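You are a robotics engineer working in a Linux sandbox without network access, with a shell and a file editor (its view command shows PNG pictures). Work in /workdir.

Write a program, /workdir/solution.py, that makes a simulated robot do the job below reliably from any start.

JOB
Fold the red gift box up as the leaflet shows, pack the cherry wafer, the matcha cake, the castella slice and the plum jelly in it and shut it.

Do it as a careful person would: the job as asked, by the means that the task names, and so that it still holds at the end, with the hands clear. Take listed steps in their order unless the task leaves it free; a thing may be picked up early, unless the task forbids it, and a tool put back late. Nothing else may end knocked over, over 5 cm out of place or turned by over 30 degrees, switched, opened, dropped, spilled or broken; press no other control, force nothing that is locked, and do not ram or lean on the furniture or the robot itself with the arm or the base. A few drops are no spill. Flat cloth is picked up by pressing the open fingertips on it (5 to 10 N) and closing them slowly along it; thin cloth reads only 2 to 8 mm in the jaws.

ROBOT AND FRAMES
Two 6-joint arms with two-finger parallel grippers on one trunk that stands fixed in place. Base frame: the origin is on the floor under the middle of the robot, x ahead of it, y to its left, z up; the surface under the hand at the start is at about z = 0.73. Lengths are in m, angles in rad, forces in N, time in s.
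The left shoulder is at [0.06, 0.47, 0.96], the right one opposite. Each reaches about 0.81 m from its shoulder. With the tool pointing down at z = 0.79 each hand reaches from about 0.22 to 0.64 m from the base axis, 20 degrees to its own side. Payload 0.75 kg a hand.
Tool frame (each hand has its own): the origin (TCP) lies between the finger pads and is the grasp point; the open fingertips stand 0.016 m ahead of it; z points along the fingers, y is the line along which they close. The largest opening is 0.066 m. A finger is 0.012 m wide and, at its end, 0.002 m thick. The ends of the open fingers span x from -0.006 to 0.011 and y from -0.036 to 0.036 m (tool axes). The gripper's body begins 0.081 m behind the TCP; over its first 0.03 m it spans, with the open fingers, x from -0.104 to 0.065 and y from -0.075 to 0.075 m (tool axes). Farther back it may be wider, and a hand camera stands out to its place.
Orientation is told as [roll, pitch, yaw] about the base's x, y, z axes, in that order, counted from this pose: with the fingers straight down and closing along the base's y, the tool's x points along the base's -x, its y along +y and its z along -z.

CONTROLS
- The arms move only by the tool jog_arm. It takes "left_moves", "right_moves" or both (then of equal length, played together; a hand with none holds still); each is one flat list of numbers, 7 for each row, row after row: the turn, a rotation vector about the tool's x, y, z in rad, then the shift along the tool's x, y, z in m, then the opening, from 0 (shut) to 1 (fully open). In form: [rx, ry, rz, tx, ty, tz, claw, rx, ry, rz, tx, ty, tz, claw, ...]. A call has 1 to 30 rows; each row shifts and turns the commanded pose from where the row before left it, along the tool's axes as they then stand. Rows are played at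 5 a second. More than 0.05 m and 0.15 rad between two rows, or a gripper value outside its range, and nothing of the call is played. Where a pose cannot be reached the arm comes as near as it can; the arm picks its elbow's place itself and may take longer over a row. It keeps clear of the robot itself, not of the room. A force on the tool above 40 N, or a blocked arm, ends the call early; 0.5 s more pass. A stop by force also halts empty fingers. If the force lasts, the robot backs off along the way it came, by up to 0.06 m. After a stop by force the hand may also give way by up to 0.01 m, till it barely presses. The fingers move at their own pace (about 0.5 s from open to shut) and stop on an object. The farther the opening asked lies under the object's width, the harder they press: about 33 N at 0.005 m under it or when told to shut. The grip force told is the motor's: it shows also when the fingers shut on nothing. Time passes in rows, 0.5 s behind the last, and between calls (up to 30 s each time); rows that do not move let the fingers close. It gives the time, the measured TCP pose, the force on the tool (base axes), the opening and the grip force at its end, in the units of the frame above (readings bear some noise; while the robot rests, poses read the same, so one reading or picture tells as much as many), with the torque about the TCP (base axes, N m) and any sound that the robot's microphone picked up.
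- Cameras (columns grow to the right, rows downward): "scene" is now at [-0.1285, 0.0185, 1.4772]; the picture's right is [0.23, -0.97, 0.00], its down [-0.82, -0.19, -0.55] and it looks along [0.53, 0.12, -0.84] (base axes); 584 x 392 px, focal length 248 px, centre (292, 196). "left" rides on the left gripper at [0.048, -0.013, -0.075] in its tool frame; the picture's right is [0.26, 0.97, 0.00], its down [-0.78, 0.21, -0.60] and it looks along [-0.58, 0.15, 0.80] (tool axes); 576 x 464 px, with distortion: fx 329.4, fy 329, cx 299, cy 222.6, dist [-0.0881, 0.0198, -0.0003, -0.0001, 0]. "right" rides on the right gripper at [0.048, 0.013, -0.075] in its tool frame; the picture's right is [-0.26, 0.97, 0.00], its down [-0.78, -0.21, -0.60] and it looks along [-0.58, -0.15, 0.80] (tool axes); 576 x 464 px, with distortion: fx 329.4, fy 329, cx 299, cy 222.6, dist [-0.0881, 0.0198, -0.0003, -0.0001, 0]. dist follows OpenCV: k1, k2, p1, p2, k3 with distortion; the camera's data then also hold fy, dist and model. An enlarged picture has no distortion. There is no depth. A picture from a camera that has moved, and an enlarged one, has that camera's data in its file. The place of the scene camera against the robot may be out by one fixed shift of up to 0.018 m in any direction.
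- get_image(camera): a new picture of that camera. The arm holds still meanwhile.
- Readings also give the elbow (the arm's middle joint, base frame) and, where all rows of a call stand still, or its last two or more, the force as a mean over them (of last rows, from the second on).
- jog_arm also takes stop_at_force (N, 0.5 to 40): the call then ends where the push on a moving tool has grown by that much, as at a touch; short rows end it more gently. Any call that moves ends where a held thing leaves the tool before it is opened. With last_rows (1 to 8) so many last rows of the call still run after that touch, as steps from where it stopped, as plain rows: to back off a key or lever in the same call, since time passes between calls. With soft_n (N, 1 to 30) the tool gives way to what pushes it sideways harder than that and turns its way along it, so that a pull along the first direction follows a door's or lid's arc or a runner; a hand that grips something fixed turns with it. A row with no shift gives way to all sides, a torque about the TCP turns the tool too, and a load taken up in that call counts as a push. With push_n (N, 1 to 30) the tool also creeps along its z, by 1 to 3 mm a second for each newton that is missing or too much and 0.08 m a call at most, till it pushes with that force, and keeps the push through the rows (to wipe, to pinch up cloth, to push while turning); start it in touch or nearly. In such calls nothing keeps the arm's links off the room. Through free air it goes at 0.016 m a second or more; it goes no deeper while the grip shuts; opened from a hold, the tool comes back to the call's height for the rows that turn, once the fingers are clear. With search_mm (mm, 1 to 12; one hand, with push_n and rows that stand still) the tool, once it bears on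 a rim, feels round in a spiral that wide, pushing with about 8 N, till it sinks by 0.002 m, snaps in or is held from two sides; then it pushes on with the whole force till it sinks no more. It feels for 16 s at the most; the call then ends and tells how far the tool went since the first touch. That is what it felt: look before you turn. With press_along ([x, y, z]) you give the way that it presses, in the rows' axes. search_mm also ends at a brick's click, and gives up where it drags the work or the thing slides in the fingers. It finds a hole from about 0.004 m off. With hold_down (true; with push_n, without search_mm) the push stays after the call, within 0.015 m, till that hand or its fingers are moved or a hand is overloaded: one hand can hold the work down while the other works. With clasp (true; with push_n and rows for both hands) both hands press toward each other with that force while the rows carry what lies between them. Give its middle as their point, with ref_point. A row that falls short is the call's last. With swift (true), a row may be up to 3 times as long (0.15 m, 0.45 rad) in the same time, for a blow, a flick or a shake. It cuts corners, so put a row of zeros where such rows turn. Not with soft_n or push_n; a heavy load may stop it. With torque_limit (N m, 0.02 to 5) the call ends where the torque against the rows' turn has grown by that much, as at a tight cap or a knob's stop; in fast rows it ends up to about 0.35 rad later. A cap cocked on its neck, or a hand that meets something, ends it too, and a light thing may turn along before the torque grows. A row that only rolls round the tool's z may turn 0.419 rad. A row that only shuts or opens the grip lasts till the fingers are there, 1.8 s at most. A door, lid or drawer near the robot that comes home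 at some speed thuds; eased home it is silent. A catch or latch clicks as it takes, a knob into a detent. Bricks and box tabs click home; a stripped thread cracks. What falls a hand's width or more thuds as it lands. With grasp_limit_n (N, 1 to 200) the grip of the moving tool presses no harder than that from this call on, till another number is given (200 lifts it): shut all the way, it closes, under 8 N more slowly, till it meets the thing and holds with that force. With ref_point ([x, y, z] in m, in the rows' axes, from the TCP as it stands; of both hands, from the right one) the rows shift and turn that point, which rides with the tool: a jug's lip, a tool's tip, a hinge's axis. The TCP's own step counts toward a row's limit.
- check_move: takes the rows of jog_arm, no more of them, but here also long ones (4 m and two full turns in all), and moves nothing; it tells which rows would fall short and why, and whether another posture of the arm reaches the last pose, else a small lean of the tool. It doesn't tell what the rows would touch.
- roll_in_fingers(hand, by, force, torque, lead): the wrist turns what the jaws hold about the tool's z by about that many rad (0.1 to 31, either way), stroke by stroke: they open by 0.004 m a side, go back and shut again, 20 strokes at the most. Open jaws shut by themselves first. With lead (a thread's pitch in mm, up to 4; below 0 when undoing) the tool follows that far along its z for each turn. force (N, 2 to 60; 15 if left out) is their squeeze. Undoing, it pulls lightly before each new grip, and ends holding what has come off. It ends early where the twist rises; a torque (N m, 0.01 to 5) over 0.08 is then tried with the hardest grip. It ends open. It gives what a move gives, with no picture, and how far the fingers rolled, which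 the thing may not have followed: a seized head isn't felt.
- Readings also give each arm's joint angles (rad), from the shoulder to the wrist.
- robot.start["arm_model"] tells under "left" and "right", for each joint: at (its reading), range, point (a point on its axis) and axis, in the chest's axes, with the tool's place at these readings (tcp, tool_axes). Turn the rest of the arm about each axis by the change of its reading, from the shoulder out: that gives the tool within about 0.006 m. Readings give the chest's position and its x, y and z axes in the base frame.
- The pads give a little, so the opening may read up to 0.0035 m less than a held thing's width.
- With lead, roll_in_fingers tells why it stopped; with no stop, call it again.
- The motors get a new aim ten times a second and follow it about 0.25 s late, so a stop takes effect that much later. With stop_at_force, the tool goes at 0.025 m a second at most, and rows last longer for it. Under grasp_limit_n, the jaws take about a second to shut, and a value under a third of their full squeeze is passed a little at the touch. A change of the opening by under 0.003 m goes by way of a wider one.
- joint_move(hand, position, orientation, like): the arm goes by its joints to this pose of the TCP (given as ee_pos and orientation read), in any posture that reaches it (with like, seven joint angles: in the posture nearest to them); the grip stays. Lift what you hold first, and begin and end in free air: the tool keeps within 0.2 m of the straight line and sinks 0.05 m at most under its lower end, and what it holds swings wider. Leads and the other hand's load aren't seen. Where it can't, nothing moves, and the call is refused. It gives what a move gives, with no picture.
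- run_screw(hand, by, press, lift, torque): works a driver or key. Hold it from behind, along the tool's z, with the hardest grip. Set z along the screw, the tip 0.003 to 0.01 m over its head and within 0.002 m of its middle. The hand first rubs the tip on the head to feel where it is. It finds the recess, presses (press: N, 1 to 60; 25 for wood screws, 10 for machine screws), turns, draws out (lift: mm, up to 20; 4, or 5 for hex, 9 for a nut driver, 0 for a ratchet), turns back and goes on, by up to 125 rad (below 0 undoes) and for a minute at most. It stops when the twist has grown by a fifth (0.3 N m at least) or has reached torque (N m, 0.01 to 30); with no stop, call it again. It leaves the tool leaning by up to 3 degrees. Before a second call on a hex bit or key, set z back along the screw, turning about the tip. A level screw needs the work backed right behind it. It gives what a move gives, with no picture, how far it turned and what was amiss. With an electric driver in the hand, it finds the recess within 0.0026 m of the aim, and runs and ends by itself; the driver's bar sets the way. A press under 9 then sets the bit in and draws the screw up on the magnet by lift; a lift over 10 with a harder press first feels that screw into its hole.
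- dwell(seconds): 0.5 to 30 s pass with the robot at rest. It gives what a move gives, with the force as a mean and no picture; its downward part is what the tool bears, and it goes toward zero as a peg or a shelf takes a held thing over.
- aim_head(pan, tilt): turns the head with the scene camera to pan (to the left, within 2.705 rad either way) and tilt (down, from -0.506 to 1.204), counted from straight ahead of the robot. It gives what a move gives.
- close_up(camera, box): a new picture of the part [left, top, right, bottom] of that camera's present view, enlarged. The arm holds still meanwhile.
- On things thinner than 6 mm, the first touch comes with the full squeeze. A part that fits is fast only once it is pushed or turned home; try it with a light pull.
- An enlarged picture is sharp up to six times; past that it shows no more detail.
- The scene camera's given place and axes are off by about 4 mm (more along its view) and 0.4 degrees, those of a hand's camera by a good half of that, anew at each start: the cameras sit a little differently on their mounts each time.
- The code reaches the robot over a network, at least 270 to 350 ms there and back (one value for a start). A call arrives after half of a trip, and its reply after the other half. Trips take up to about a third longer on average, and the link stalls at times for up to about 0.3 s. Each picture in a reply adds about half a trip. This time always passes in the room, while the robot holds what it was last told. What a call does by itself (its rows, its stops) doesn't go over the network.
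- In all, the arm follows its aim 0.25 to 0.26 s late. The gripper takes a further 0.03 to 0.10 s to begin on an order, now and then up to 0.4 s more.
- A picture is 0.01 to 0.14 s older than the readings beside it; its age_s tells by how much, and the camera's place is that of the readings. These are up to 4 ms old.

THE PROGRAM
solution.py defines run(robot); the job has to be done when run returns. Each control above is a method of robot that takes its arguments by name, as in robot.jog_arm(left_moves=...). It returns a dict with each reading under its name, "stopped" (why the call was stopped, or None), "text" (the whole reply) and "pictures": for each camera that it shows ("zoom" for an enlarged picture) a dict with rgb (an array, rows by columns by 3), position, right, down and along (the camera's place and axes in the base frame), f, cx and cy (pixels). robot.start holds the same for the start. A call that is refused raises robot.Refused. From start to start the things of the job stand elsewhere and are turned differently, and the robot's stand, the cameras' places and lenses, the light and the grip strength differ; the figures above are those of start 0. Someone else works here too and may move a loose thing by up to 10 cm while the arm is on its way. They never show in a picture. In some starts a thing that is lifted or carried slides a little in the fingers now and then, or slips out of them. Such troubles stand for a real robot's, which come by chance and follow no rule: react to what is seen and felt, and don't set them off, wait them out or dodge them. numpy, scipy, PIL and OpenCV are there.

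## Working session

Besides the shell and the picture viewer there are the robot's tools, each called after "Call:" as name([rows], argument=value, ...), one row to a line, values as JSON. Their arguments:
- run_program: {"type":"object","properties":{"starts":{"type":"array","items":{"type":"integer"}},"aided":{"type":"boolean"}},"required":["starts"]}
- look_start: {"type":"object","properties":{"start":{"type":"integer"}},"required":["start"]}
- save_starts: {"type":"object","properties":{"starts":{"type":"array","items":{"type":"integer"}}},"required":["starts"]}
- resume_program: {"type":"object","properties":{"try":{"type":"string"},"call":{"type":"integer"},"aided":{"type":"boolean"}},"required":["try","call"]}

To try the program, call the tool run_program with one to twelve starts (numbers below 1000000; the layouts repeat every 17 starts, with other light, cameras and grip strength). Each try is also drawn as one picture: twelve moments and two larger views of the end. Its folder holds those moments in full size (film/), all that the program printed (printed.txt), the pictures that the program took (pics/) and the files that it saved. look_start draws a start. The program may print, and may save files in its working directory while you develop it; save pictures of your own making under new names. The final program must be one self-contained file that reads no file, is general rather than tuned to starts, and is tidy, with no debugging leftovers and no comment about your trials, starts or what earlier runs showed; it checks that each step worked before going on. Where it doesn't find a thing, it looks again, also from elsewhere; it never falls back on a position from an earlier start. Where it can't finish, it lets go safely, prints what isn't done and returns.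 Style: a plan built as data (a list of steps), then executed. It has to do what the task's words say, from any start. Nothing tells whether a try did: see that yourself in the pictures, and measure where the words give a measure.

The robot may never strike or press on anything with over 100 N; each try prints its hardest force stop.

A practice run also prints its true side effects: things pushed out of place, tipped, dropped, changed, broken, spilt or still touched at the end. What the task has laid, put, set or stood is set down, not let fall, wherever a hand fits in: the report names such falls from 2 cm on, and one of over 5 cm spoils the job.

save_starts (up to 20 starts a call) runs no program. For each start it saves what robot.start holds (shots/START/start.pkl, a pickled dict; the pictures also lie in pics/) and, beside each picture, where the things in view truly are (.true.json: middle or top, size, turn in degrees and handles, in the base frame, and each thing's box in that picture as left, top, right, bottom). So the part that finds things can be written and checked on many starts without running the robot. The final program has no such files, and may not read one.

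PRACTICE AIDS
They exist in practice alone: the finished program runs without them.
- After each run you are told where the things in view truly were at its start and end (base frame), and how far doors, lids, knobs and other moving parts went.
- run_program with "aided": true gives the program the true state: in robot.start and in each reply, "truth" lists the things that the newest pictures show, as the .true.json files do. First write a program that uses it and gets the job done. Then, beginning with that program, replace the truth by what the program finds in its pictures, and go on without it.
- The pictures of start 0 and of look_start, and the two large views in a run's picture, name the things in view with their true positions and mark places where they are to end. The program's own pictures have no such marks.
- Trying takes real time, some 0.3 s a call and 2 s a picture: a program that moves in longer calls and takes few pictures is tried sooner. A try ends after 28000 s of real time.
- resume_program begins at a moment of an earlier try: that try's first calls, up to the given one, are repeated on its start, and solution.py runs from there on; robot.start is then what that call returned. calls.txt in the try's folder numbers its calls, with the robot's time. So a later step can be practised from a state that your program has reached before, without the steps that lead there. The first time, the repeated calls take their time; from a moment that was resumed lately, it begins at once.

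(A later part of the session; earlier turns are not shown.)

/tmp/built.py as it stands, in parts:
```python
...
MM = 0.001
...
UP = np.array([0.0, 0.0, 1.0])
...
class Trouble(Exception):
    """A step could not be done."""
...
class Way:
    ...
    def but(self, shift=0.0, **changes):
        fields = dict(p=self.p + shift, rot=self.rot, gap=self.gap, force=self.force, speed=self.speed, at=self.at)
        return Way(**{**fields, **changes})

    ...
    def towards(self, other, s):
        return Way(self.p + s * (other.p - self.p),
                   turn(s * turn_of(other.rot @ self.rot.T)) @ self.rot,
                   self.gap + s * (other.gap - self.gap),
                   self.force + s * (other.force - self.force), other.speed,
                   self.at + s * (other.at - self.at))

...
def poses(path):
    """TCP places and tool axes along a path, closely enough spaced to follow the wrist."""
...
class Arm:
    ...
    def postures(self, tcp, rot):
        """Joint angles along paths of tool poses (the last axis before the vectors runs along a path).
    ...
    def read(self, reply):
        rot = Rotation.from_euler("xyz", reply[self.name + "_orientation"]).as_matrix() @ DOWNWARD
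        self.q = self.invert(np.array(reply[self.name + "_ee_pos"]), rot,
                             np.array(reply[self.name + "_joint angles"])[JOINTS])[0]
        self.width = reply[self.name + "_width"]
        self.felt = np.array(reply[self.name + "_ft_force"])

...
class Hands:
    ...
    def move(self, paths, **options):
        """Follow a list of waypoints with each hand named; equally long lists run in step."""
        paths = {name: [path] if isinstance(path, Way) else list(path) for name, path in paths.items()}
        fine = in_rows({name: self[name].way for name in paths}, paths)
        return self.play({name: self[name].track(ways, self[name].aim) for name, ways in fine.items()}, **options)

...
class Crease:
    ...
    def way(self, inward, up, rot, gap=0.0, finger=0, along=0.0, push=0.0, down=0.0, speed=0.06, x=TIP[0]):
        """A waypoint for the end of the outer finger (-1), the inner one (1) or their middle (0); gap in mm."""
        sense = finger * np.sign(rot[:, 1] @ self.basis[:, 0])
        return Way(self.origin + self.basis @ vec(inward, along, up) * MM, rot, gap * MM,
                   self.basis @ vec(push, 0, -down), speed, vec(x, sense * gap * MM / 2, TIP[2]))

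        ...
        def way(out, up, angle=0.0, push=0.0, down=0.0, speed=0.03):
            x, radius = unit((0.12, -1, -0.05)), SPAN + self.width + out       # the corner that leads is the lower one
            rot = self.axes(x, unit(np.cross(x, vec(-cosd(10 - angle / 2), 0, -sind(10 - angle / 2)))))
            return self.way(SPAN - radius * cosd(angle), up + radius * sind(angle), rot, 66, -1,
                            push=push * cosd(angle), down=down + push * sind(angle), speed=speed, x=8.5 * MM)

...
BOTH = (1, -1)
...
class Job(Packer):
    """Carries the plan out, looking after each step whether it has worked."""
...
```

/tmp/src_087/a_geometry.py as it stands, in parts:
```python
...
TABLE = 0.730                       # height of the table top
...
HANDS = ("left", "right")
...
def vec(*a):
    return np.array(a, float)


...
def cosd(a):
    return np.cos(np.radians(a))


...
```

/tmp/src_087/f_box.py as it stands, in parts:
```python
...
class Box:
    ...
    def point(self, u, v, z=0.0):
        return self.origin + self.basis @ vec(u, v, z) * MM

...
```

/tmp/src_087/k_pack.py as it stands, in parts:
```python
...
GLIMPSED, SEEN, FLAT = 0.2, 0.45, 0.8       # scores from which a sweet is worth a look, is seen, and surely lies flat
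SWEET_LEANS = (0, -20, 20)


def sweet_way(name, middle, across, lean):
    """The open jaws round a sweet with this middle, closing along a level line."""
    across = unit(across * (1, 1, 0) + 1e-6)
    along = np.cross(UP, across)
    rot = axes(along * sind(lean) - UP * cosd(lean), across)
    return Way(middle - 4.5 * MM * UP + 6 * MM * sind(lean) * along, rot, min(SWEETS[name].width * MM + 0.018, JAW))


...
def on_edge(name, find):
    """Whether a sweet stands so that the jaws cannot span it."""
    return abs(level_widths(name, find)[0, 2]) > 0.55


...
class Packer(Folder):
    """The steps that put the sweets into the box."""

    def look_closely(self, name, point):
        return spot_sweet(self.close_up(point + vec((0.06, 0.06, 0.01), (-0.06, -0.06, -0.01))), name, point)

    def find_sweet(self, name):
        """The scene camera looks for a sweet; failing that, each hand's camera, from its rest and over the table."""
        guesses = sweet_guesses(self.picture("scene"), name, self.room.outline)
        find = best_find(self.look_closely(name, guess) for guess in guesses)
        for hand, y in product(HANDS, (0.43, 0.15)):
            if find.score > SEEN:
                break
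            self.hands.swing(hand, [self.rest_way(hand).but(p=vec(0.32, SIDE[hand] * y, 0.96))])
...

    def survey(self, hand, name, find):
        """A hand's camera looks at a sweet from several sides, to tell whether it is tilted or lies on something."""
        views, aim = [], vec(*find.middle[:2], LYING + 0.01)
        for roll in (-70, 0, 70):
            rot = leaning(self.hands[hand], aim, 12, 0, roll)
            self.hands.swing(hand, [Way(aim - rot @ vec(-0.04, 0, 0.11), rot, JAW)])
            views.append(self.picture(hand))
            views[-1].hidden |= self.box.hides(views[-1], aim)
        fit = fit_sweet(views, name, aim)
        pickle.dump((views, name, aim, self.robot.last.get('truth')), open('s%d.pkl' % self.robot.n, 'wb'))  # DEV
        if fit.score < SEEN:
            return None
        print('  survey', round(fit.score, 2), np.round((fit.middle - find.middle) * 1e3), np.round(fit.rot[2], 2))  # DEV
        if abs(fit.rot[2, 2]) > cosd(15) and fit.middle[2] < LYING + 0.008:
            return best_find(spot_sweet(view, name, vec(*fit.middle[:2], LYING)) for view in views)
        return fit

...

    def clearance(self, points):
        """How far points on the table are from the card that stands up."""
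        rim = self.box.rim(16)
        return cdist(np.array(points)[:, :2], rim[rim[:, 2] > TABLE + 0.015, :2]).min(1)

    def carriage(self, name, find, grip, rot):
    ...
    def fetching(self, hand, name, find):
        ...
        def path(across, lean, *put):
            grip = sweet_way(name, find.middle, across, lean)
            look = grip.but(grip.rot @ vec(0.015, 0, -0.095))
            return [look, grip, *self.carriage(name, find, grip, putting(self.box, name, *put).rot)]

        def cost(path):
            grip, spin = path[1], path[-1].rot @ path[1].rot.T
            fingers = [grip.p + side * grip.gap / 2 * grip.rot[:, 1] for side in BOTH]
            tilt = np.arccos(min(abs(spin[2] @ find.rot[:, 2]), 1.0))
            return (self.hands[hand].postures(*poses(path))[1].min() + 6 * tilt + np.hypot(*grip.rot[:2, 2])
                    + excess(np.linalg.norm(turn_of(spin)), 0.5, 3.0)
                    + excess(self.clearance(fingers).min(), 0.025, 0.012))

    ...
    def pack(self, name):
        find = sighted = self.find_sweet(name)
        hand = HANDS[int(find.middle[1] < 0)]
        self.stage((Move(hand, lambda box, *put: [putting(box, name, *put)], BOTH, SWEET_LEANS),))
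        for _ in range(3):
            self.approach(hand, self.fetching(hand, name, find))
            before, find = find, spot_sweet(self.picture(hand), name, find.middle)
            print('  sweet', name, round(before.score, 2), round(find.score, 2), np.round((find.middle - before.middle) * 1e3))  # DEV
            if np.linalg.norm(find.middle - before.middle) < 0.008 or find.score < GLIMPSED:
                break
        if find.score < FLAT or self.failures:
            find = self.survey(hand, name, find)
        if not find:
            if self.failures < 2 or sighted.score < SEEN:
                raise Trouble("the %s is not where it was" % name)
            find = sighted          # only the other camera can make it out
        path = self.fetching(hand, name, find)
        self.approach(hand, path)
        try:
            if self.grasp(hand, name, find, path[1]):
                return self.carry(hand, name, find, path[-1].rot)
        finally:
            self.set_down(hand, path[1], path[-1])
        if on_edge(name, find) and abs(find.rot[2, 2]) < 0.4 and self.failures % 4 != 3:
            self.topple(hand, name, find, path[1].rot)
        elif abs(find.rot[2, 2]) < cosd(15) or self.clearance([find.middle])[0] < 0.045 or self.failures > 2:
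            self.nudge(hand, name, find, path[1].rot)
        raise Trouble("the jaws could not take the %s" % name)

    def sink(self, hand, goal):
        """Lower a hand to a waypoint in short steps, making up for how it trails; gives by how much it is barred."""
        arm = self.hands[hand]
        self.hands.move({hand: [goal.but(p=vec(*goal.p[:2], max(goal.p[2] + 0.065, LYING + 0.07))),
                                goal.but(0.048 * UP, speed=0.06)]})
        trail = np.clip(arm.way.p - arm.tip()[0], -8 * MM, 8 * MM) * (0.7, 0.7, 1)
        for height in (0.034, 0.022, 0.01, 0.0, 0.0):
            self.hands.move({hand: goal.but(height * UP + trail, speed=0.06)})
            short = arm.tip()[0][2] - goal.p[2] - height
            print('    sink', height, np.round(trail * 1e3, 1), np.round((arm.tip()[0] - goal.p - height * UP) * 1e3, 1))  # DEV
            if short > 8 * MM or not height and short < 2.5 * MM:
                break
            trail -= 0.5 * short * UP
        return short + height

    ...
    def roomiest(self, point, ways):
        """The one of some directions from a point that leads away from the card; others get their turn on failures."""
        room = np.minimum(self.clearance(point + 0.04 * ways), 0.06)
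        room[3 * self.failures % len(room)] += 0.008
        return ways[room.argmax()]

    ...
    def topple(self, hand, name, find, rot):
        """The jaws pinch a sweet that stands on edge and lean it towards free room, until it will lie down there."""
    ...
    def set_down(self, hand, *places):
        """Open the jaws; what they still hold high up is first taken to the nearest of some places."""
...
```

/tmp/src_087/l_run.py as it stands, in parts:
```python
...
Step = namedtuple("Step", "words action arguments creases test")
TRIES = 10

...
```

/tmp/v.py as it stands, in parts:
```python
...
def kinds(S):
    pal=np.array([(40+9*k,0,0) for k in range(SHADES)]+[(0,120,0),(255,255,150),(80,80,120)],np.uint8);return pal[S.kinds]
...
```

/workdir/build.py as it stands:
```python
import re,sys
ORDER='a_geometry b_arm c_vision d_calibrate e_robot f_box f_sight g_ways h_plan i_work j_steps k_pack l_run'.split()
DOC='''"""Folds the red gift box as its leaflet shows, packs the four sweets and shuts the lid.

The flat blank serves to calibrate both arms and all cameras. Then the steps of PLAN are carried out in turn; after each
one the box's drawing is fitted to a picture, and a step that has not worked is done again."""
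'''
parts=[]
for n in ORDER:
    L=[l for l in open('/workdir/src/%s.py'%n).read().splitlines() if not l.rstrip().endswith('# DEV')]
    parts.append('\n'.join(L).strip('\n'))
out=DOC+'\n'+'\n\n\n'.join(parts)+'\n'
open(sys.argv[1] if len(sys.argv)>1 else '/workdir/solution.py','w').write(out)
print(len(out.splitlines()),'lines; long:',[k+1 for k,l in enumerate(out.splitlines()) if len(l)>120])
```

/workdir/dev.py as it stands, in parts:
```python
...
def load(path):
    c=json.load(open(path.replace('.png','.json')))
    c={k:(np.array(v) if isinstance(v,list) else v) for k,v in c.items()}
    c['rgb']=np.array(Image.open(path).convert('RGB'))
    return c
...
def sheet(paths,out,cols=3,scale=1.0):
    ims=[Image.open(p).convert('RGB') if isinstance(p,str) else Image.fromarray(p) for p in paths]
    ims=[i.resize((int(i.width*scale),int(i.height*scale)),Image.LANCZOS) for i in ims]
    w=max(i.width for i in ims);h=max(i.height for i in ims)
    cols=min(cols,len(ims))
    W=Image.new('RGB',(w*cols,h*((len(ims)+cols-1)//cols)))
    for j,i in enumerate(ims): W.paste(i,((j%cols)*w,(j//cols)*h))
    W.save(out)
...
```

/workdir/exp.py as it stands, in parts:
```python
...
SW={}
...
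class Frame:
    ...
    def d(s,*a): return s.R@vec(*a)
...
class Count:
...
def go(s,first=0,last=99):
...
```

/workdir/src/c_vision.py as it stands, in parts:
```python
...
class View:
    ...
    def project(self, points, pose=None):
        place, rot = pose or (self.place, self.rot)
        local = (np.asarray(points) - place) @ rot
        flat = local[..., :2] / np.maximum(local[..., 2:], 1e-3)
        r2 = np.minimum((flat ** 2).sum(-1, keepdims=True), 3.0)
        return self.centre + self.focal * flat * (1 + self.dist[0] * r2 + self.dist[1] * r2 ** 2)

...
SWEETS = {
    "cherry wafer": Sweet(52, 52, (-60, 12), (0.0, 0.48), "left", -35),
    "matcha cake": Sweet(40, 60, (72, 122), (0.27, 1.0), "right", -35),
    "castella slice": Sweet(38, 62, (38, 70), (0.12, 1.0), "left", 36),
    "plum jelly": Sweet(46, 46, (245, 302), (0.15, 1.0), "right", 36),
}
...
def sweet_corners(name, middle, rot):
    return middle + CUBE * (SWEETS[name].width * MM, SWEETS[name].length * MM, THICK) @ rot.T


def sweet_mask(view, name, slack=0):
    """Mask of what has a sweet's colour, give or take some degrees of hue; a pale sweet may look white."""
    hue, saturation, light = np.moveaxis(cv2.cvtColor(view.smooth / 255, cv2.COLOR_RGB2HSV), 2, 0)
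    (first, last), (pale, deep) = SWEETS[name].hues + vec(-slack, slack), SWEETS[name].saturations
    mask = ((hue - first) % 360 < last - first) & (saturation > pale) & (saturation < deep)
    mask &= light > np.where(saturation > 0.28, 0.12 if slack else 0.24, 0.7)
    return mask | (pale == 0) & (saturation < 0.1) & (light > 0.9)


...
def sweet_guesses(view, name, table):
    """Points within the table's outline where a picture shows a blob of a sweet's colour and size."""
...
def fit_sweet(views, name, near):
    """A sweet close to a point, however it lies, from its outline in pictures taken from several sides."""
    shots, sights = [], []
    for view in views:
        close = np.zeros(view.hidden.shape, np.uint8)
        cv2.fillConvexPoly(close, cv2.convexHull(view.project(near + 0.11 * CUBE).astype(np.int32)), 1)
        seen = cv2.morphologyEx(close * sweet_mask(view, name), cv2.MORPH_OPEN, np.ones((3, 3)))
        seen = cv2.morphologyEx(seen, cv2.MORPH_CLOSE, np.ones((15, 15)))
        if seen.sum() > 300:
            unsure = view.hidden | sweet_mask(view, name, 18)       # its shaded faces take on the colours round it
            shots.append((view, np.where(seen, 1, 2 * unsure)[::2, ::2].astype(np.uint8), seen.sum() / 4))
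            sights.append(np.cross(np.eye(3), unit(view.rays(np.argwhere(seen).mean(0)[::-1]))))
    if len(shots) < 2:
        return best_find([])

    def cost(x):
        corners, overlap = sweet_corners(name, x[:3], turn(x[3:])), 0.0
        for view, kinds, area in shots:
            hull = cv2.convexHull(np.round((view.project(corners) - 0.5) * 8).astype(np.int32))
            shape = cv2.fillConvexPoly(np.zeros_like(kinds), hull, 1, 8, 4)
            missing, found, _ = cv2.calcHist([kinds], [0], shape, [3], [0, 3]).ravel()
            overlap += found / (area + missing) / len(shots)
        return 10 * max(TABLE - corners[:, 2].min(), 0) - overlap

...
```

View /workdir/pics/edge1026.png

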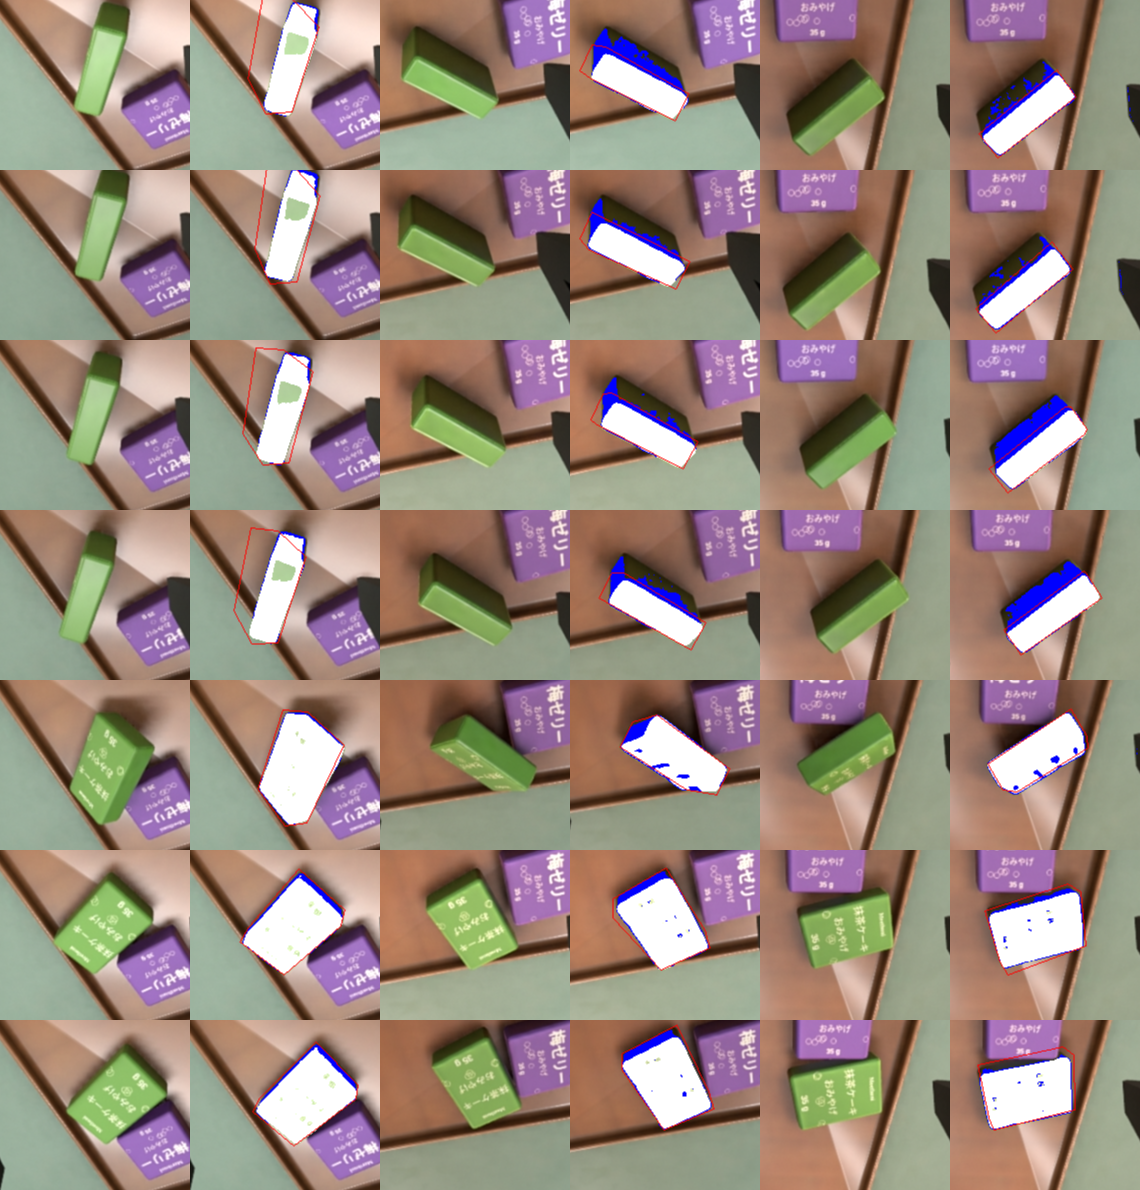

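```bash
cd /workdir/src; cat > /tmp/x5.py <<'E'
import sys,pickle,glob;sys.path.insert(0,'/workdir')
from exp import *
for s in pickle.load(open('/tmp/edge1026.pkl','rb')):
    f=fit_sweet(*s);print('%.2f %s tilt %.0f'%(f.score,np.round(f.middle*1e3),np.degrees(np.arccos(abs(f.rot[2,2])))))
E=[]
for p in sorted(glob.glob('/workdir/runs/0[78]*/s[0-9]*.pkl')):
    views,name,aim,T=pickle.load(open(p,'rb'));t=[t for t in T or [] if t['name']==name]
    if not t: continue
    f=fit_sweet(views,name,aim)
    if f.middle is None: print(p,'none');continue
    tl=t[0]['tilt'];tl=min(tl,180-tl);e=np.degrees(np.arccos(abs(f.rot[2,2])))-tl;d=np.linalg.norm(f.middle-t[0]['centre'])*1e3;E.append((abs(e),d))
    if abs(e)>10 or d>12: print(p[14:],name,'%.2f true tilt %.0f err %.0f d %.0f'%(f.score,tl,e,d))
print(len(E),np.mean(E,0))
E
time python3 /tmp/x5.py > /tmp/x5_old.txt; cat > /tmp/e88.py <<'E'
import sys;sys.path.insert(0,'/tmp');from sub import sub
sub('c_vision.py','''    """Mask of what has a sweet's colour, give or take some degrees of hue; a pale sweet may look white."""
    hue, saturation, light = np.moveaxis(cv2.cvtColor(view.smooth / 255, cv2.COLOR_RGB2HSV), 2, 0)
    (first, last), (pale, deep) = SWEETS[name].hues + vec(-slack, slack), SWEETS[name].saturations
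    mask = ((hue - first) % 360 < last - first) & (saturation > pale) & (saturation < deep)
    mask &= light > np.where(saturation > 0.28, 0.12 if slack else 0.24, 0.7)
''','''    """Mask of what has a sweet's colour, give or take some degrees of hue (twice as many in deep shade).

    A pale sweet may look white."""
    hue, saturation, light = np.moveaxis(cv2.cvtColor(view.smooth / 255, cv2.COLOR_RGB2HSV), 2, 0)
    (first, last), (pale, deep) = SWEETS[name].hues, SWEETS[name].saturations
    wider = np.where((light < 0.24) & (saturation > 0.5), 2 * slack, slack)
    mask = ((hue - first + wider) % 360 < last - first + 2 * wider) & (saturation > pale) & (saturation < deep)
    mask &= light > np.where(saturation > 0.28, 0.1 if slack else 0.24, 0.7)
''')
sub('k_pack.py','''    """The steps that put the sweets into the box."""

''','''    """The steps that put the sweets into the box."""

    beside = ()             # points on the sweets that lie close to the one that is being packed

''')
sub('k_pack.py','''    def survey(self, hand, name, find):''','''    def neighbours(self, name, point):
        """Points on the other sweets that lie close to a point."""
        finds = [(other, self.look_closely(other, guess)) for other in SWEETS if other != name
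                 for guess in sweet_guesses(self.scene, other, self.room.outline)[:1]
                 if np.linalg.norm(guess - point) < 0.09]
        outlines = [sweet_corners(other, find.middle, find.rot) for other, find in finds if find.score > SEEN]
        return [(a + b) / 2 for corners in outlines for a, b in product(corners, corners)]

    def survey(self, hand, name, find):''')
sub('k_pack.py','''    def clearance(self, points):
        """How far points on the table are from the card that stands up."""
        rim = self.box.rim(16)
        return cdist(np.array(points)[:, :2], rim[rim[:, 2] > TABLE + 0.015, :2]).min(1)
''','''    def clearance(self, points, others=()):
        """How far points on the table are from the card that stands up and from some other points."""
        bars = np.vstack([self.box.rim(16), *others])
        return cdist(np.array(points)[:, :2], bars[bars[:, 2] > TABLE + 0.015, :2]).min(1, initial=1.0)
''')
sub('k_pack.py','self.clearance(fingers).min()','self.clearance(fingers, self.beside).min()')
sub('k_pack.py','''        hand = HANDS[int(find.middle[1] < 0)]
''','''        hand, self.beside = HANDS[int(find.middle[1] < 0)], self.neighbours(name, find.middle)
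''')
sub('k_pack.py','''        if on_edge(name, find) and abs(find.rot[2, 2]) < 0.4 and self.failures % 4 != 3:
            self.topple(hand, name, find, path[1].rot)
        elif abs(find.rot[2, 2]) < cosd(15) or self.clearance([find.middle])[0] < 0.045 or self.failures > 2:
''','''        flatness, room = abs(find.rot[2, 2]), self.clearance([find.middle], self.beside)[0]
        if on_edge(name, find) and flatness < UPRIGHT[self.failures % len(UPRIGHT)]:
            self.topple(hand, name, find, path[1].rot)
        elif flatness < cosd(15) or room < 0.045 or self.failures > 2:
''')
sub('k_pack.py','''SWEET_LEANS = (0, -20, 20)
''','''SWEET_LEANS = (0, -20, 20)
UPRIGHT = (0.4, 0.4, 0.6, 0.0)      # cosine of the tilt under which a sweet is toppled, not nudged; try by try
''')
sub('k_pack.py','''        """The one of some directions from a point that leads away from the card; others get their turn on failures."""
        room = np.minimum(self.clearance(point + 0.04 * ways), 0.06)''','''        """The one of some directions from a point that leads into free room; others get their turn on failures."""
        room = np.minimum(self.clearance(point + 0.04 * ways, self.beside), 0.06)''')
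sub('l_run.py','TRIES = 10','TRIES = 14')
E
python3 /tmp/e88.py; python3 /tmp/x5.py > /tmp/x5_new.txt; cat /tmp/x5_old.txt; echo; cat /tmp/x5_new.txt; grep -n "failures" *.py | grep -v k_pack; grep -n "UPRIGHT" *.py
```

```text
0.78 [ 383. -376.  753.] tilt 61
0.76 [ 380. -377.  756.] tilt 65
0.78 [ 388. -370.  756.] tilt 61
0.77 [ 396. -363.  755.] tilt 61
0.93 [ 379. -350.  753.] tilt 51
0.88 [ 382. -356.  744.] tilt 8
0.87 [ 374. -352.  742.] tilt 3
080_start37/s596.pkl castella slice 0.73 true tilt 90 err -17 d 8
082_start54/s715.pkl matcha cake 0.82 true tilt 0 err 36 d 10
082_start54/s742.pkl matcha cake 0.80 true tilt 0 err 15 d 8
083_start64/s565.pkl castella slice 0.97 true tilt 0 err 11 d 2
083_start64/s618.pkl castella slice 0.96 true tilt 0 err 14 d 4
083_start66/s583.pkl plum jelly 0.83 true tilt 0 err 30 d 7
083_start72/s796.pkl matcha cake 0.75 true tilt 0 err 40 d 17
083_start72/s886.pkl matcha cake 0.85 true tilt 0 err 36 d 8
083_start72/s915.pkl matcha cake 0.85 true tilt 0 err 36 d 8
083_start72/s946.pkl matcha cake 0.86 true tilt 0 err 38 d 8
084_start81/s546.pkl plum jelly 0.87 true tilt 0 err 29 d 7
084_start86/s565.pkl plum jelly 0.84 true tilt 0 err 21 d 4
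084_start91/s567.pkl plum jelly 0.86 true tilt 0 err 30 d 7
084_start92/s485.pkl matcha cake 0.90 true tilt 0 err 35 d 7
084_start92/s510.pkl matcha cake 0.89 true tilt 0 err 33 d 7
085_start107/s462.pkl cherry wafer 0.89 true tilt 0 err 12 d 7
45 [12.7002  5.8158]

0.84 [ 378. -372.  751.] tilt 83
0.80 [ 374. -375.  756.] tilt 83
0.84 [ 384. -367.  752.] tilt 83
0.81 [ 388. -360.  756.] tilt 82
0.93 [ 379. -350.  753.] tilt 51
0.89 [ 382. -355.  744.] tilt 8
0.88 [ 374. -353.  742.] tilt 4
080_start37/s675.pkl castella slice 0.97 true tilt 90 err -14 d 9
080_start37/s791.pkl castella slice 0.81 true tilt 90 err -17 d 7
082_start54/s742.pkl matcha cake 0.81 true tilt 0 err 15 d 8
083_start64/s565.pkl castella slice 0.97 true tilt 0 err 14 d 3
083_start66/s583.pkl plum jelly 0.83 true tilt 0 err 30 d 7
083_start72/s796.pkl matcha cake 0.75 true tilt 0 err 40 d 17
083_start72/s886.pkl matcha cake 0.86 true tilt 0 err 38 d 8
083_start72/s915.pkl matcha cake 0.84 true tilt 0 err 38 d 12
083_start72/s946.pkl matcha cake 0.86 true tilt 0 err 38 d 8
084_start81/s546.pkl plum jelly 0.87 true tilt 0 err 29 d 7
084_start86/s565.pkl plum jelly 0.84 true tilt 0 err 21 d 4
084_start91/s567.pkl plum jelly 0.86 true tilt 0 err 30 d 7
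085_start107/s462.pkl cherry wafer 0.89 true tilt 0 err 12 d 7
45 [10.2741  5.886 ]
h_plan.py:51:    failures = 0            # how often the present step has failed
j_steps.py:27:            return [grip, box.tipped(grip, pivot, angle * (1 + 0.2 * min(self.failures, 2)))]
j_steps.py:84:        return self.box.angles["near side"] >= (13 if self.failures < 3 else 10)
j_steps.py:157:        top = (147 if "front" in panel else 158) + 2 * min(self.failures, 3)
j_steps.py:237:        felt = self.doubled and self.failures > 1
j_steps.py:293:        if self.box.angles[panel] < 85 and self.failures < 2:
j_steps.py:341:        self.hands.move({top.hand: [way, way.but(force=-(8 + self.failures) * UP), way]})
j_steps.py:362:        if angles["flap"] < 38 and self.failures % 2:       # it has been pressed flat, and would not fold in
l_run.py:81:        for self.failures in range(TRIES):
k_pack.py:9:UPRIGHT = (0.4, 0.4, 0.6, 0.0)      # cosine of the tilt under which a sweet is toppled, not nudged; try by try
k_pack.py:176:        if on_edge(name, find) and flatness < UPRIGHT[self.failures % len(UPRIGHT)]:
real	0m10.977s
user	0m9.474s
sys	0m1.049s
```

```bash
cd /workdir; cat > /tmp/x6.py <<'E'
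import sys,pickle,glob;sys.path.insert(0,'/workdir')
from exp import *
tiles=[]
for p in sys.argv[1:]:
    views,name,aim,T=pickle.load(open('runs/'+p+'.pkl','rb'));f=fit_sweet(views,name,aim);t=[t for t in T if t['name']==name][0];print(t['centre'],t['tilt'],f.middle)
    for v in views:
        c=v.project(aim).astype(int);im=v.rgb.astype(np.uint8).copy();m=sweet_mask(v,name);u=sweet_mask(v,name,18)
        k=im.copy();k[v.hidden]=(0,255,255);k[u]=(0,0,255);k[m]=255
        cv2.polylines(k,[cv2.convexHull(v.project(sweet_corners(name,f.middle,f.rot)).astype(np.int32))],True,(255,0,0))
        tiles+=[cv2.getRectSubPix(a,(190,170),tuple(map(float,c))) for a in (im,k)]
import dev;dev.sheet(tiles,'/workdir/pics/flatfit.png',6)
E
python3 /tmp/x6.py 083_start66/s583 083_start72/s796 083_start72/s886 084_start81/s546 084_start91/s567 084_start86/s565
```

```text
[0.61, -0.411, 0.743] 0 [ 0.6129 -0.4058  0.7461]
[0.32, 0.052, 0.739] 0 [0.3205 0.0519 0.7557]
[0.282, 0.281, 0.742] 0 [0.2832 0.2838 0.7496]
[0.442, -0.392, 0.743] 0 [ 0.4403 -0.3938  0.7495]
[0.365, -0.36, 0.743] 0 [ 0.368  -0.3592  0.7497]
[0.355, -0.364, 0.743] 0 [ 0.3541 -0.3608  0.7452]
```

View /workdir/pics/flatfit.png

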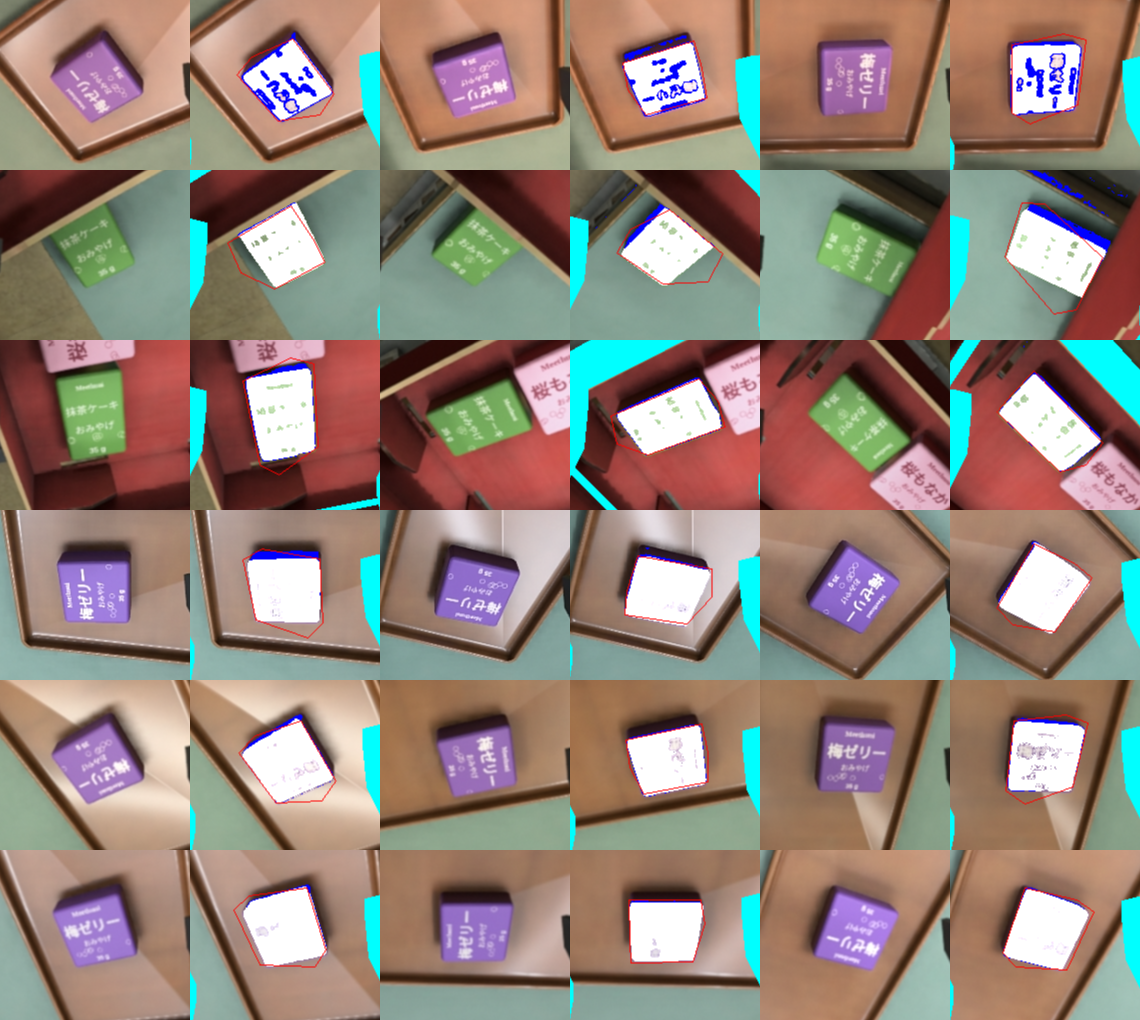

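```bash
cd /workdir/src; cat > /tmp/e88b.py <<'E'
import sys;sys.path.insert(0,'/tmp');from sub import sub
sub('c_vision.py','''            shots.append((view, np.where(seen, 1, 2 * unsure)[::2, ::2].astype(np.uint8), seen.sum() / 4))
''','''            kinds = np.select([seen > 0, unsure, view.smooth.max(2) < DK[0]], [1, 2, 3])       # or look nearly black
            shots.append((view, kinds[::2, ::2].astype(np.uint8), seen.sum() / 4))
''')
sub('c_vision.py','''            missing, found, _ = cv2.calcHist([kinds], [0], shape, [3], [0, 3]).ravel()
            overlap += found / (area + missing) / len(shots)''','''            missing, found, _, dark = cv2.calcHist([kinds], [0], shape, [4], [0, 4]).ravel()
            overlap += found / (area + missing + DK[1] * dark) / len(shots)''')
sub('c_vision.py','CUBE = ','DK = [60, 0.3]\nCUBE = ')
E
python3 /tmp/e88b.py; cat > /tmp/x7.py <<'E'
import sys,pickle,glob;sys.path.insert(0,'/workdir')
from exp import *
D=[(*s,t,None) for s,t in zip(pickle.load(open('/tmp/edge1026.pkl','rb')),(90,90,90,90,51,8,0))]
for p in sorted(glob.glob('/workdir/runs/0[78]*/s[0-9]*.pkl')):
    views,name,aim,T=pickle.load(open(p,'rb'));t=[t for t in T or [] if t['name']==name]
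    if t: D.append((views,name,aim,min(t[0]['tilt'],180-t[0]['tilt']),t[0]['centre']))
print([d[3] for d in D])
for dk in ((0,1),(50,0.3),(60,0.15),(60,0.3),(60,0.5),(75,0.3),(75,0.15)):
    DK[:]=dk;E=[];d=[]
    for views,name,aim,tl,c in D:
        f=fit_sweet(views,name,aim);E.append(np.degrees(np.arccos(abs(f.rot[2,2])))-tl)
        if c: d.append(np.linalg.norm(f.middle-c)*1e3)
    print(dk,'%.1f %.1f'%(np.mean(np.abs(E)),np.mean(d)),' '.join('%.0f'%e for e in E))
E
python3 /tmp/x7.py
```

```text
[90, 90, 90, 90, 51, 8, 0, 90, 90, 90, 90, 90, 90, 90, 90, 90, 90, 90, 90, 90, 90, 0, 0, 0, 0, 0, 0, 0, 0, 0, 0, 0, 0, 0, 0, 37, 0, 0, 0, 0, 0, 0, 0, 0, 0, 0, 0, 0, 0, 0, 0, 0]
(0, 1) 9.5 5.9 -7 -7 -7 -8 -0 0 4 -9 -8 -14 -7 -7 -17 -3 -3 -3 -7 -7 -9 -7 -5 4 4 15 5 14 0 3 3 3 30 6 0 40 0 7 38 38 38 0 29 21 0 9 30 0 0 0 3 4 12 0
(50, 0.3) 7.6 5.5 -7 -7 -7 -8 0 2 4 -11 -8 -8 -7 -7 -17 -3 -3 -3 -7 -7 -9 -7 -5 4 3 17 4 4 7 6 8 8 30 6 1 38 0 7 0 2 38 0 2 28 1 7 32 0 0 0 0 3 2 0
(60, 0.15) 5.2 5.1 -4 -6 -6 -9 -0 3 10 -7 -5 -13 -7 -7 -14 -3 -3 -3 -7 -7 -9 -7 -5 4 2 3 4 4 7 9 8 3 30 6 2 2 0 7 2 1 3 0 2 0 1 3 30 0 0 0 0 2 3 0
(60, 0.3) 6.1 5.2 -7 -7 -6 -6 0 1 10 -10 -5 -8 -7 -7 -17 -3 -3 -3 -7 -7 -9 -7 -5 4 5 3 4 4 7 9 8 8 30 6 1 2 0 7 0 35 2 0 0 0 1 3 30 0 0 0 6 3 2 0
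(60, 0.5) 8.2 5.6 -7 -7 -6 -6 -0 1 0 -9 -5 -8 -7 -7 -17 -3 -3 -3 -7 -7 -9 -7 -5 4 3 3 3 5 10 3 8 0 30 6 0 0 0 6 38 38 38 0 29 28 0 6 32 0 0 0 6 3 2 0
(75, 0.3) 6.5 5.6 -3 -7 -5 -9 0 -2 10 -10 -10 -13 -7 -14 -16 -17 -10 -1 -7 -3 -7 -3 -5 4 2 0 4 3 11 9 9 7 30 7 0 2 0 6 2 0 38 0 0 0 1 0 29 0 3 0 6 0 2 0
(75, 0.15) 4.3 5.3 -4 -8 -3 -8 0 1 10 -8 -6 -8 -8 -23 -11 -17 -3 -0 -7 -3 -0 -3 -3 4 4 0 4 4 12 11 8 3 0 7 0 0 0 7 2 0 3 0 2 0 3 0 1 0 3 0 4 2 2 0
```

```bash
cd /workdir/src; sed -i 's/for dk in .*/for dk in ((66,0.15),(70,0.15),(70,0.2),(70,0.1)):/' /tmp/x7.py; python3 /tmp/x7.py | tail -4
```

```text
(66, 0.15) 4.8 5.0 -4 -7 -6 -9 -0 2 10 -10 -7 -13 -7 -8 -12 -3 -3 -0 -7 -3 -9 -7 -5 4 5 0 4 3 7 10 9 3 30 9 0 2 0 7 2 1 3 0 2 0 1 3 2 0 0 0 3 3 6 0
(70, 0.15) 5.0 5.5 -4 -6 -5 -7 0 3 10 -8 -8 -15 -7 -7 -11 -17 -3 -3 -7 -3 -7 -7 -3 4 5 0 4 14 11 9 0 2 30 7 0 2 0 7 2 1 3 0 2 0 3 0 0 0 3 0 2 3 6 0
(70, 0.2) 4.7 5.3 -4 -6 -5 -7 0 3 10 -8 -8 -13 -7 -8 -14 -4 -3 -3 -7 -3 -7 -7 -6 4 5 0 4 4 11 9 9 2 30 7 0 2 0 7 2 1 3 0 2 0 1 0 0 0 3 0 2 3 2 0
(70, 0.1) 5.2 5.4 -4 -8 -4 -8 0 3 9 -8 -8 -15 -7 -7 -11 -17 -3 -3 -7 -3 -7 -7 -3 4 5 0 4 14 13 9 8 2 30 7 0 2 0 7 2 1 3 3 2 0 3 0 0 0 3 0 2 2 0 0
```

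```bash
cd /workdir/src; python3 - <<'E'
import sys;sys.path.insert(0,'/tmp');from sub import sub
sub('c_vision.py','DK = [60, 0.3]\n','')
sub('c_vision.py','< DK[0]], [1, 2, 3])       #','< 72], [1, 2, 3])          #')
sub('c_vision.py','DK[1] * dark','0.2 * dark')
E
cd ..; python3 build.py /tmp/built.py; python3 /tmp/lint.py /tmp/built.py | grep -v "unused local" | head -6; cat > solution.py <<'E'
import sys;sys.path.insert(0,'/workdir')
from exp import *
class T(Dev):
    def stage(s,*t): pass
    def find_sweet(s,name):
        f=Job.find_sweet(s,name);SW.update({n:True for n in s.pair});return f
    hem=True
    def carry(s,hand,name,find,rot):
        if not s.hem: return super().carry(hand,name,find,rot)
        s.hem=False;o=s.other;arm=s.hands[hand];grip=arm.way
        d=max([k*a for k in BOTH for a in o.rot.T[:2]],key=lambda a:a@(find.middle-o.middle))
        size=abs(d@o.rot[:,0])*SWEETS[s.pair[1]].width+abs(d@o.rot[:,1])*SWEETS[s.pair[1]].length
        goal=o.middle+d*(size/2+SWEETS[name].width/2+9)*MM
        ends=[sweet_way(name,goal,k*d,0).but(2*MM*UP,gap=0.0) for k in BOTH]
        lean=grip.rot[:,2]@np.cross(UP,grip.rot[:,1])
        ends=[sweet_way(name,goal,k*d,np.degrees(np.arcsin(lean))).but(2*MM*UP,gap=0.0) for k in BOTH]
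        paths=[[grip.towards(e,t).but(0.04*UP,speed=0.1) for t in np.linspace(0,1,8)]+[e.but(speed=0.04)] for e in ends]
        path=min(paths,key=lambda p:arm.postures(*poses(p))[1].min())
        s.hands.move({hand:path});s.set_down(hand,path[-1])
        w=sweet_way(name,goal+d*(SWEETS[name].width/2+14)*MM,path[-1].rot[:,1],0).but(4*MM*UP,gap=0.0)
        s.sink(hand,w);s.hands.move({hand:arm.way.but(-0.022*d,speed=0.03)});s.hands.move({hand:arm.way.but(0.01*d)})
        raise Trouble('HEMMED on purpose')
def run(robot):
    s=T(Count(robot));s.mark=lambda n:None
    go(s,0,0)
    s.pair=('matcha cake','plum jelly')
    s.other=s.find_sweet(s.pair[1]);go(s,'pack the matcha','pack the matcha')
E
sed -i "s/^            print('    sink'.*$//" src/k_pack.py; python3 - <<'E'
s=open('/workdir/src/k_pack.py').read().replace("goal.p[2] - height\n\n","goal.p[2] - height\n");open('/workdir/src/k_pack.py','w').write(s)
E
python3 build.py /tmp/built2.py; diff /tmp/built.py /tmp/built2.py; sed -i 's/    s=T(Count(robot))/    quiet();s=T(Count(robot))/' solution.py
```

```text
2482 lines; long: []
dups []
unused tops []
unused methods []
stored never read []
unknown attrs set()
[(2002, 'print("The tabs were not heard to click.")'), (2469, 'print("Could not yet %s: %s." % (step.words, trouble))'), (2480, 'print("Stopped: %s. Not done: %s." % (trouble, "; ".join(rest.words for rest in plan[k:])))'), (2482, 'print("The box is folded, packed and shut.")')]
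2482 lines; long: []
```

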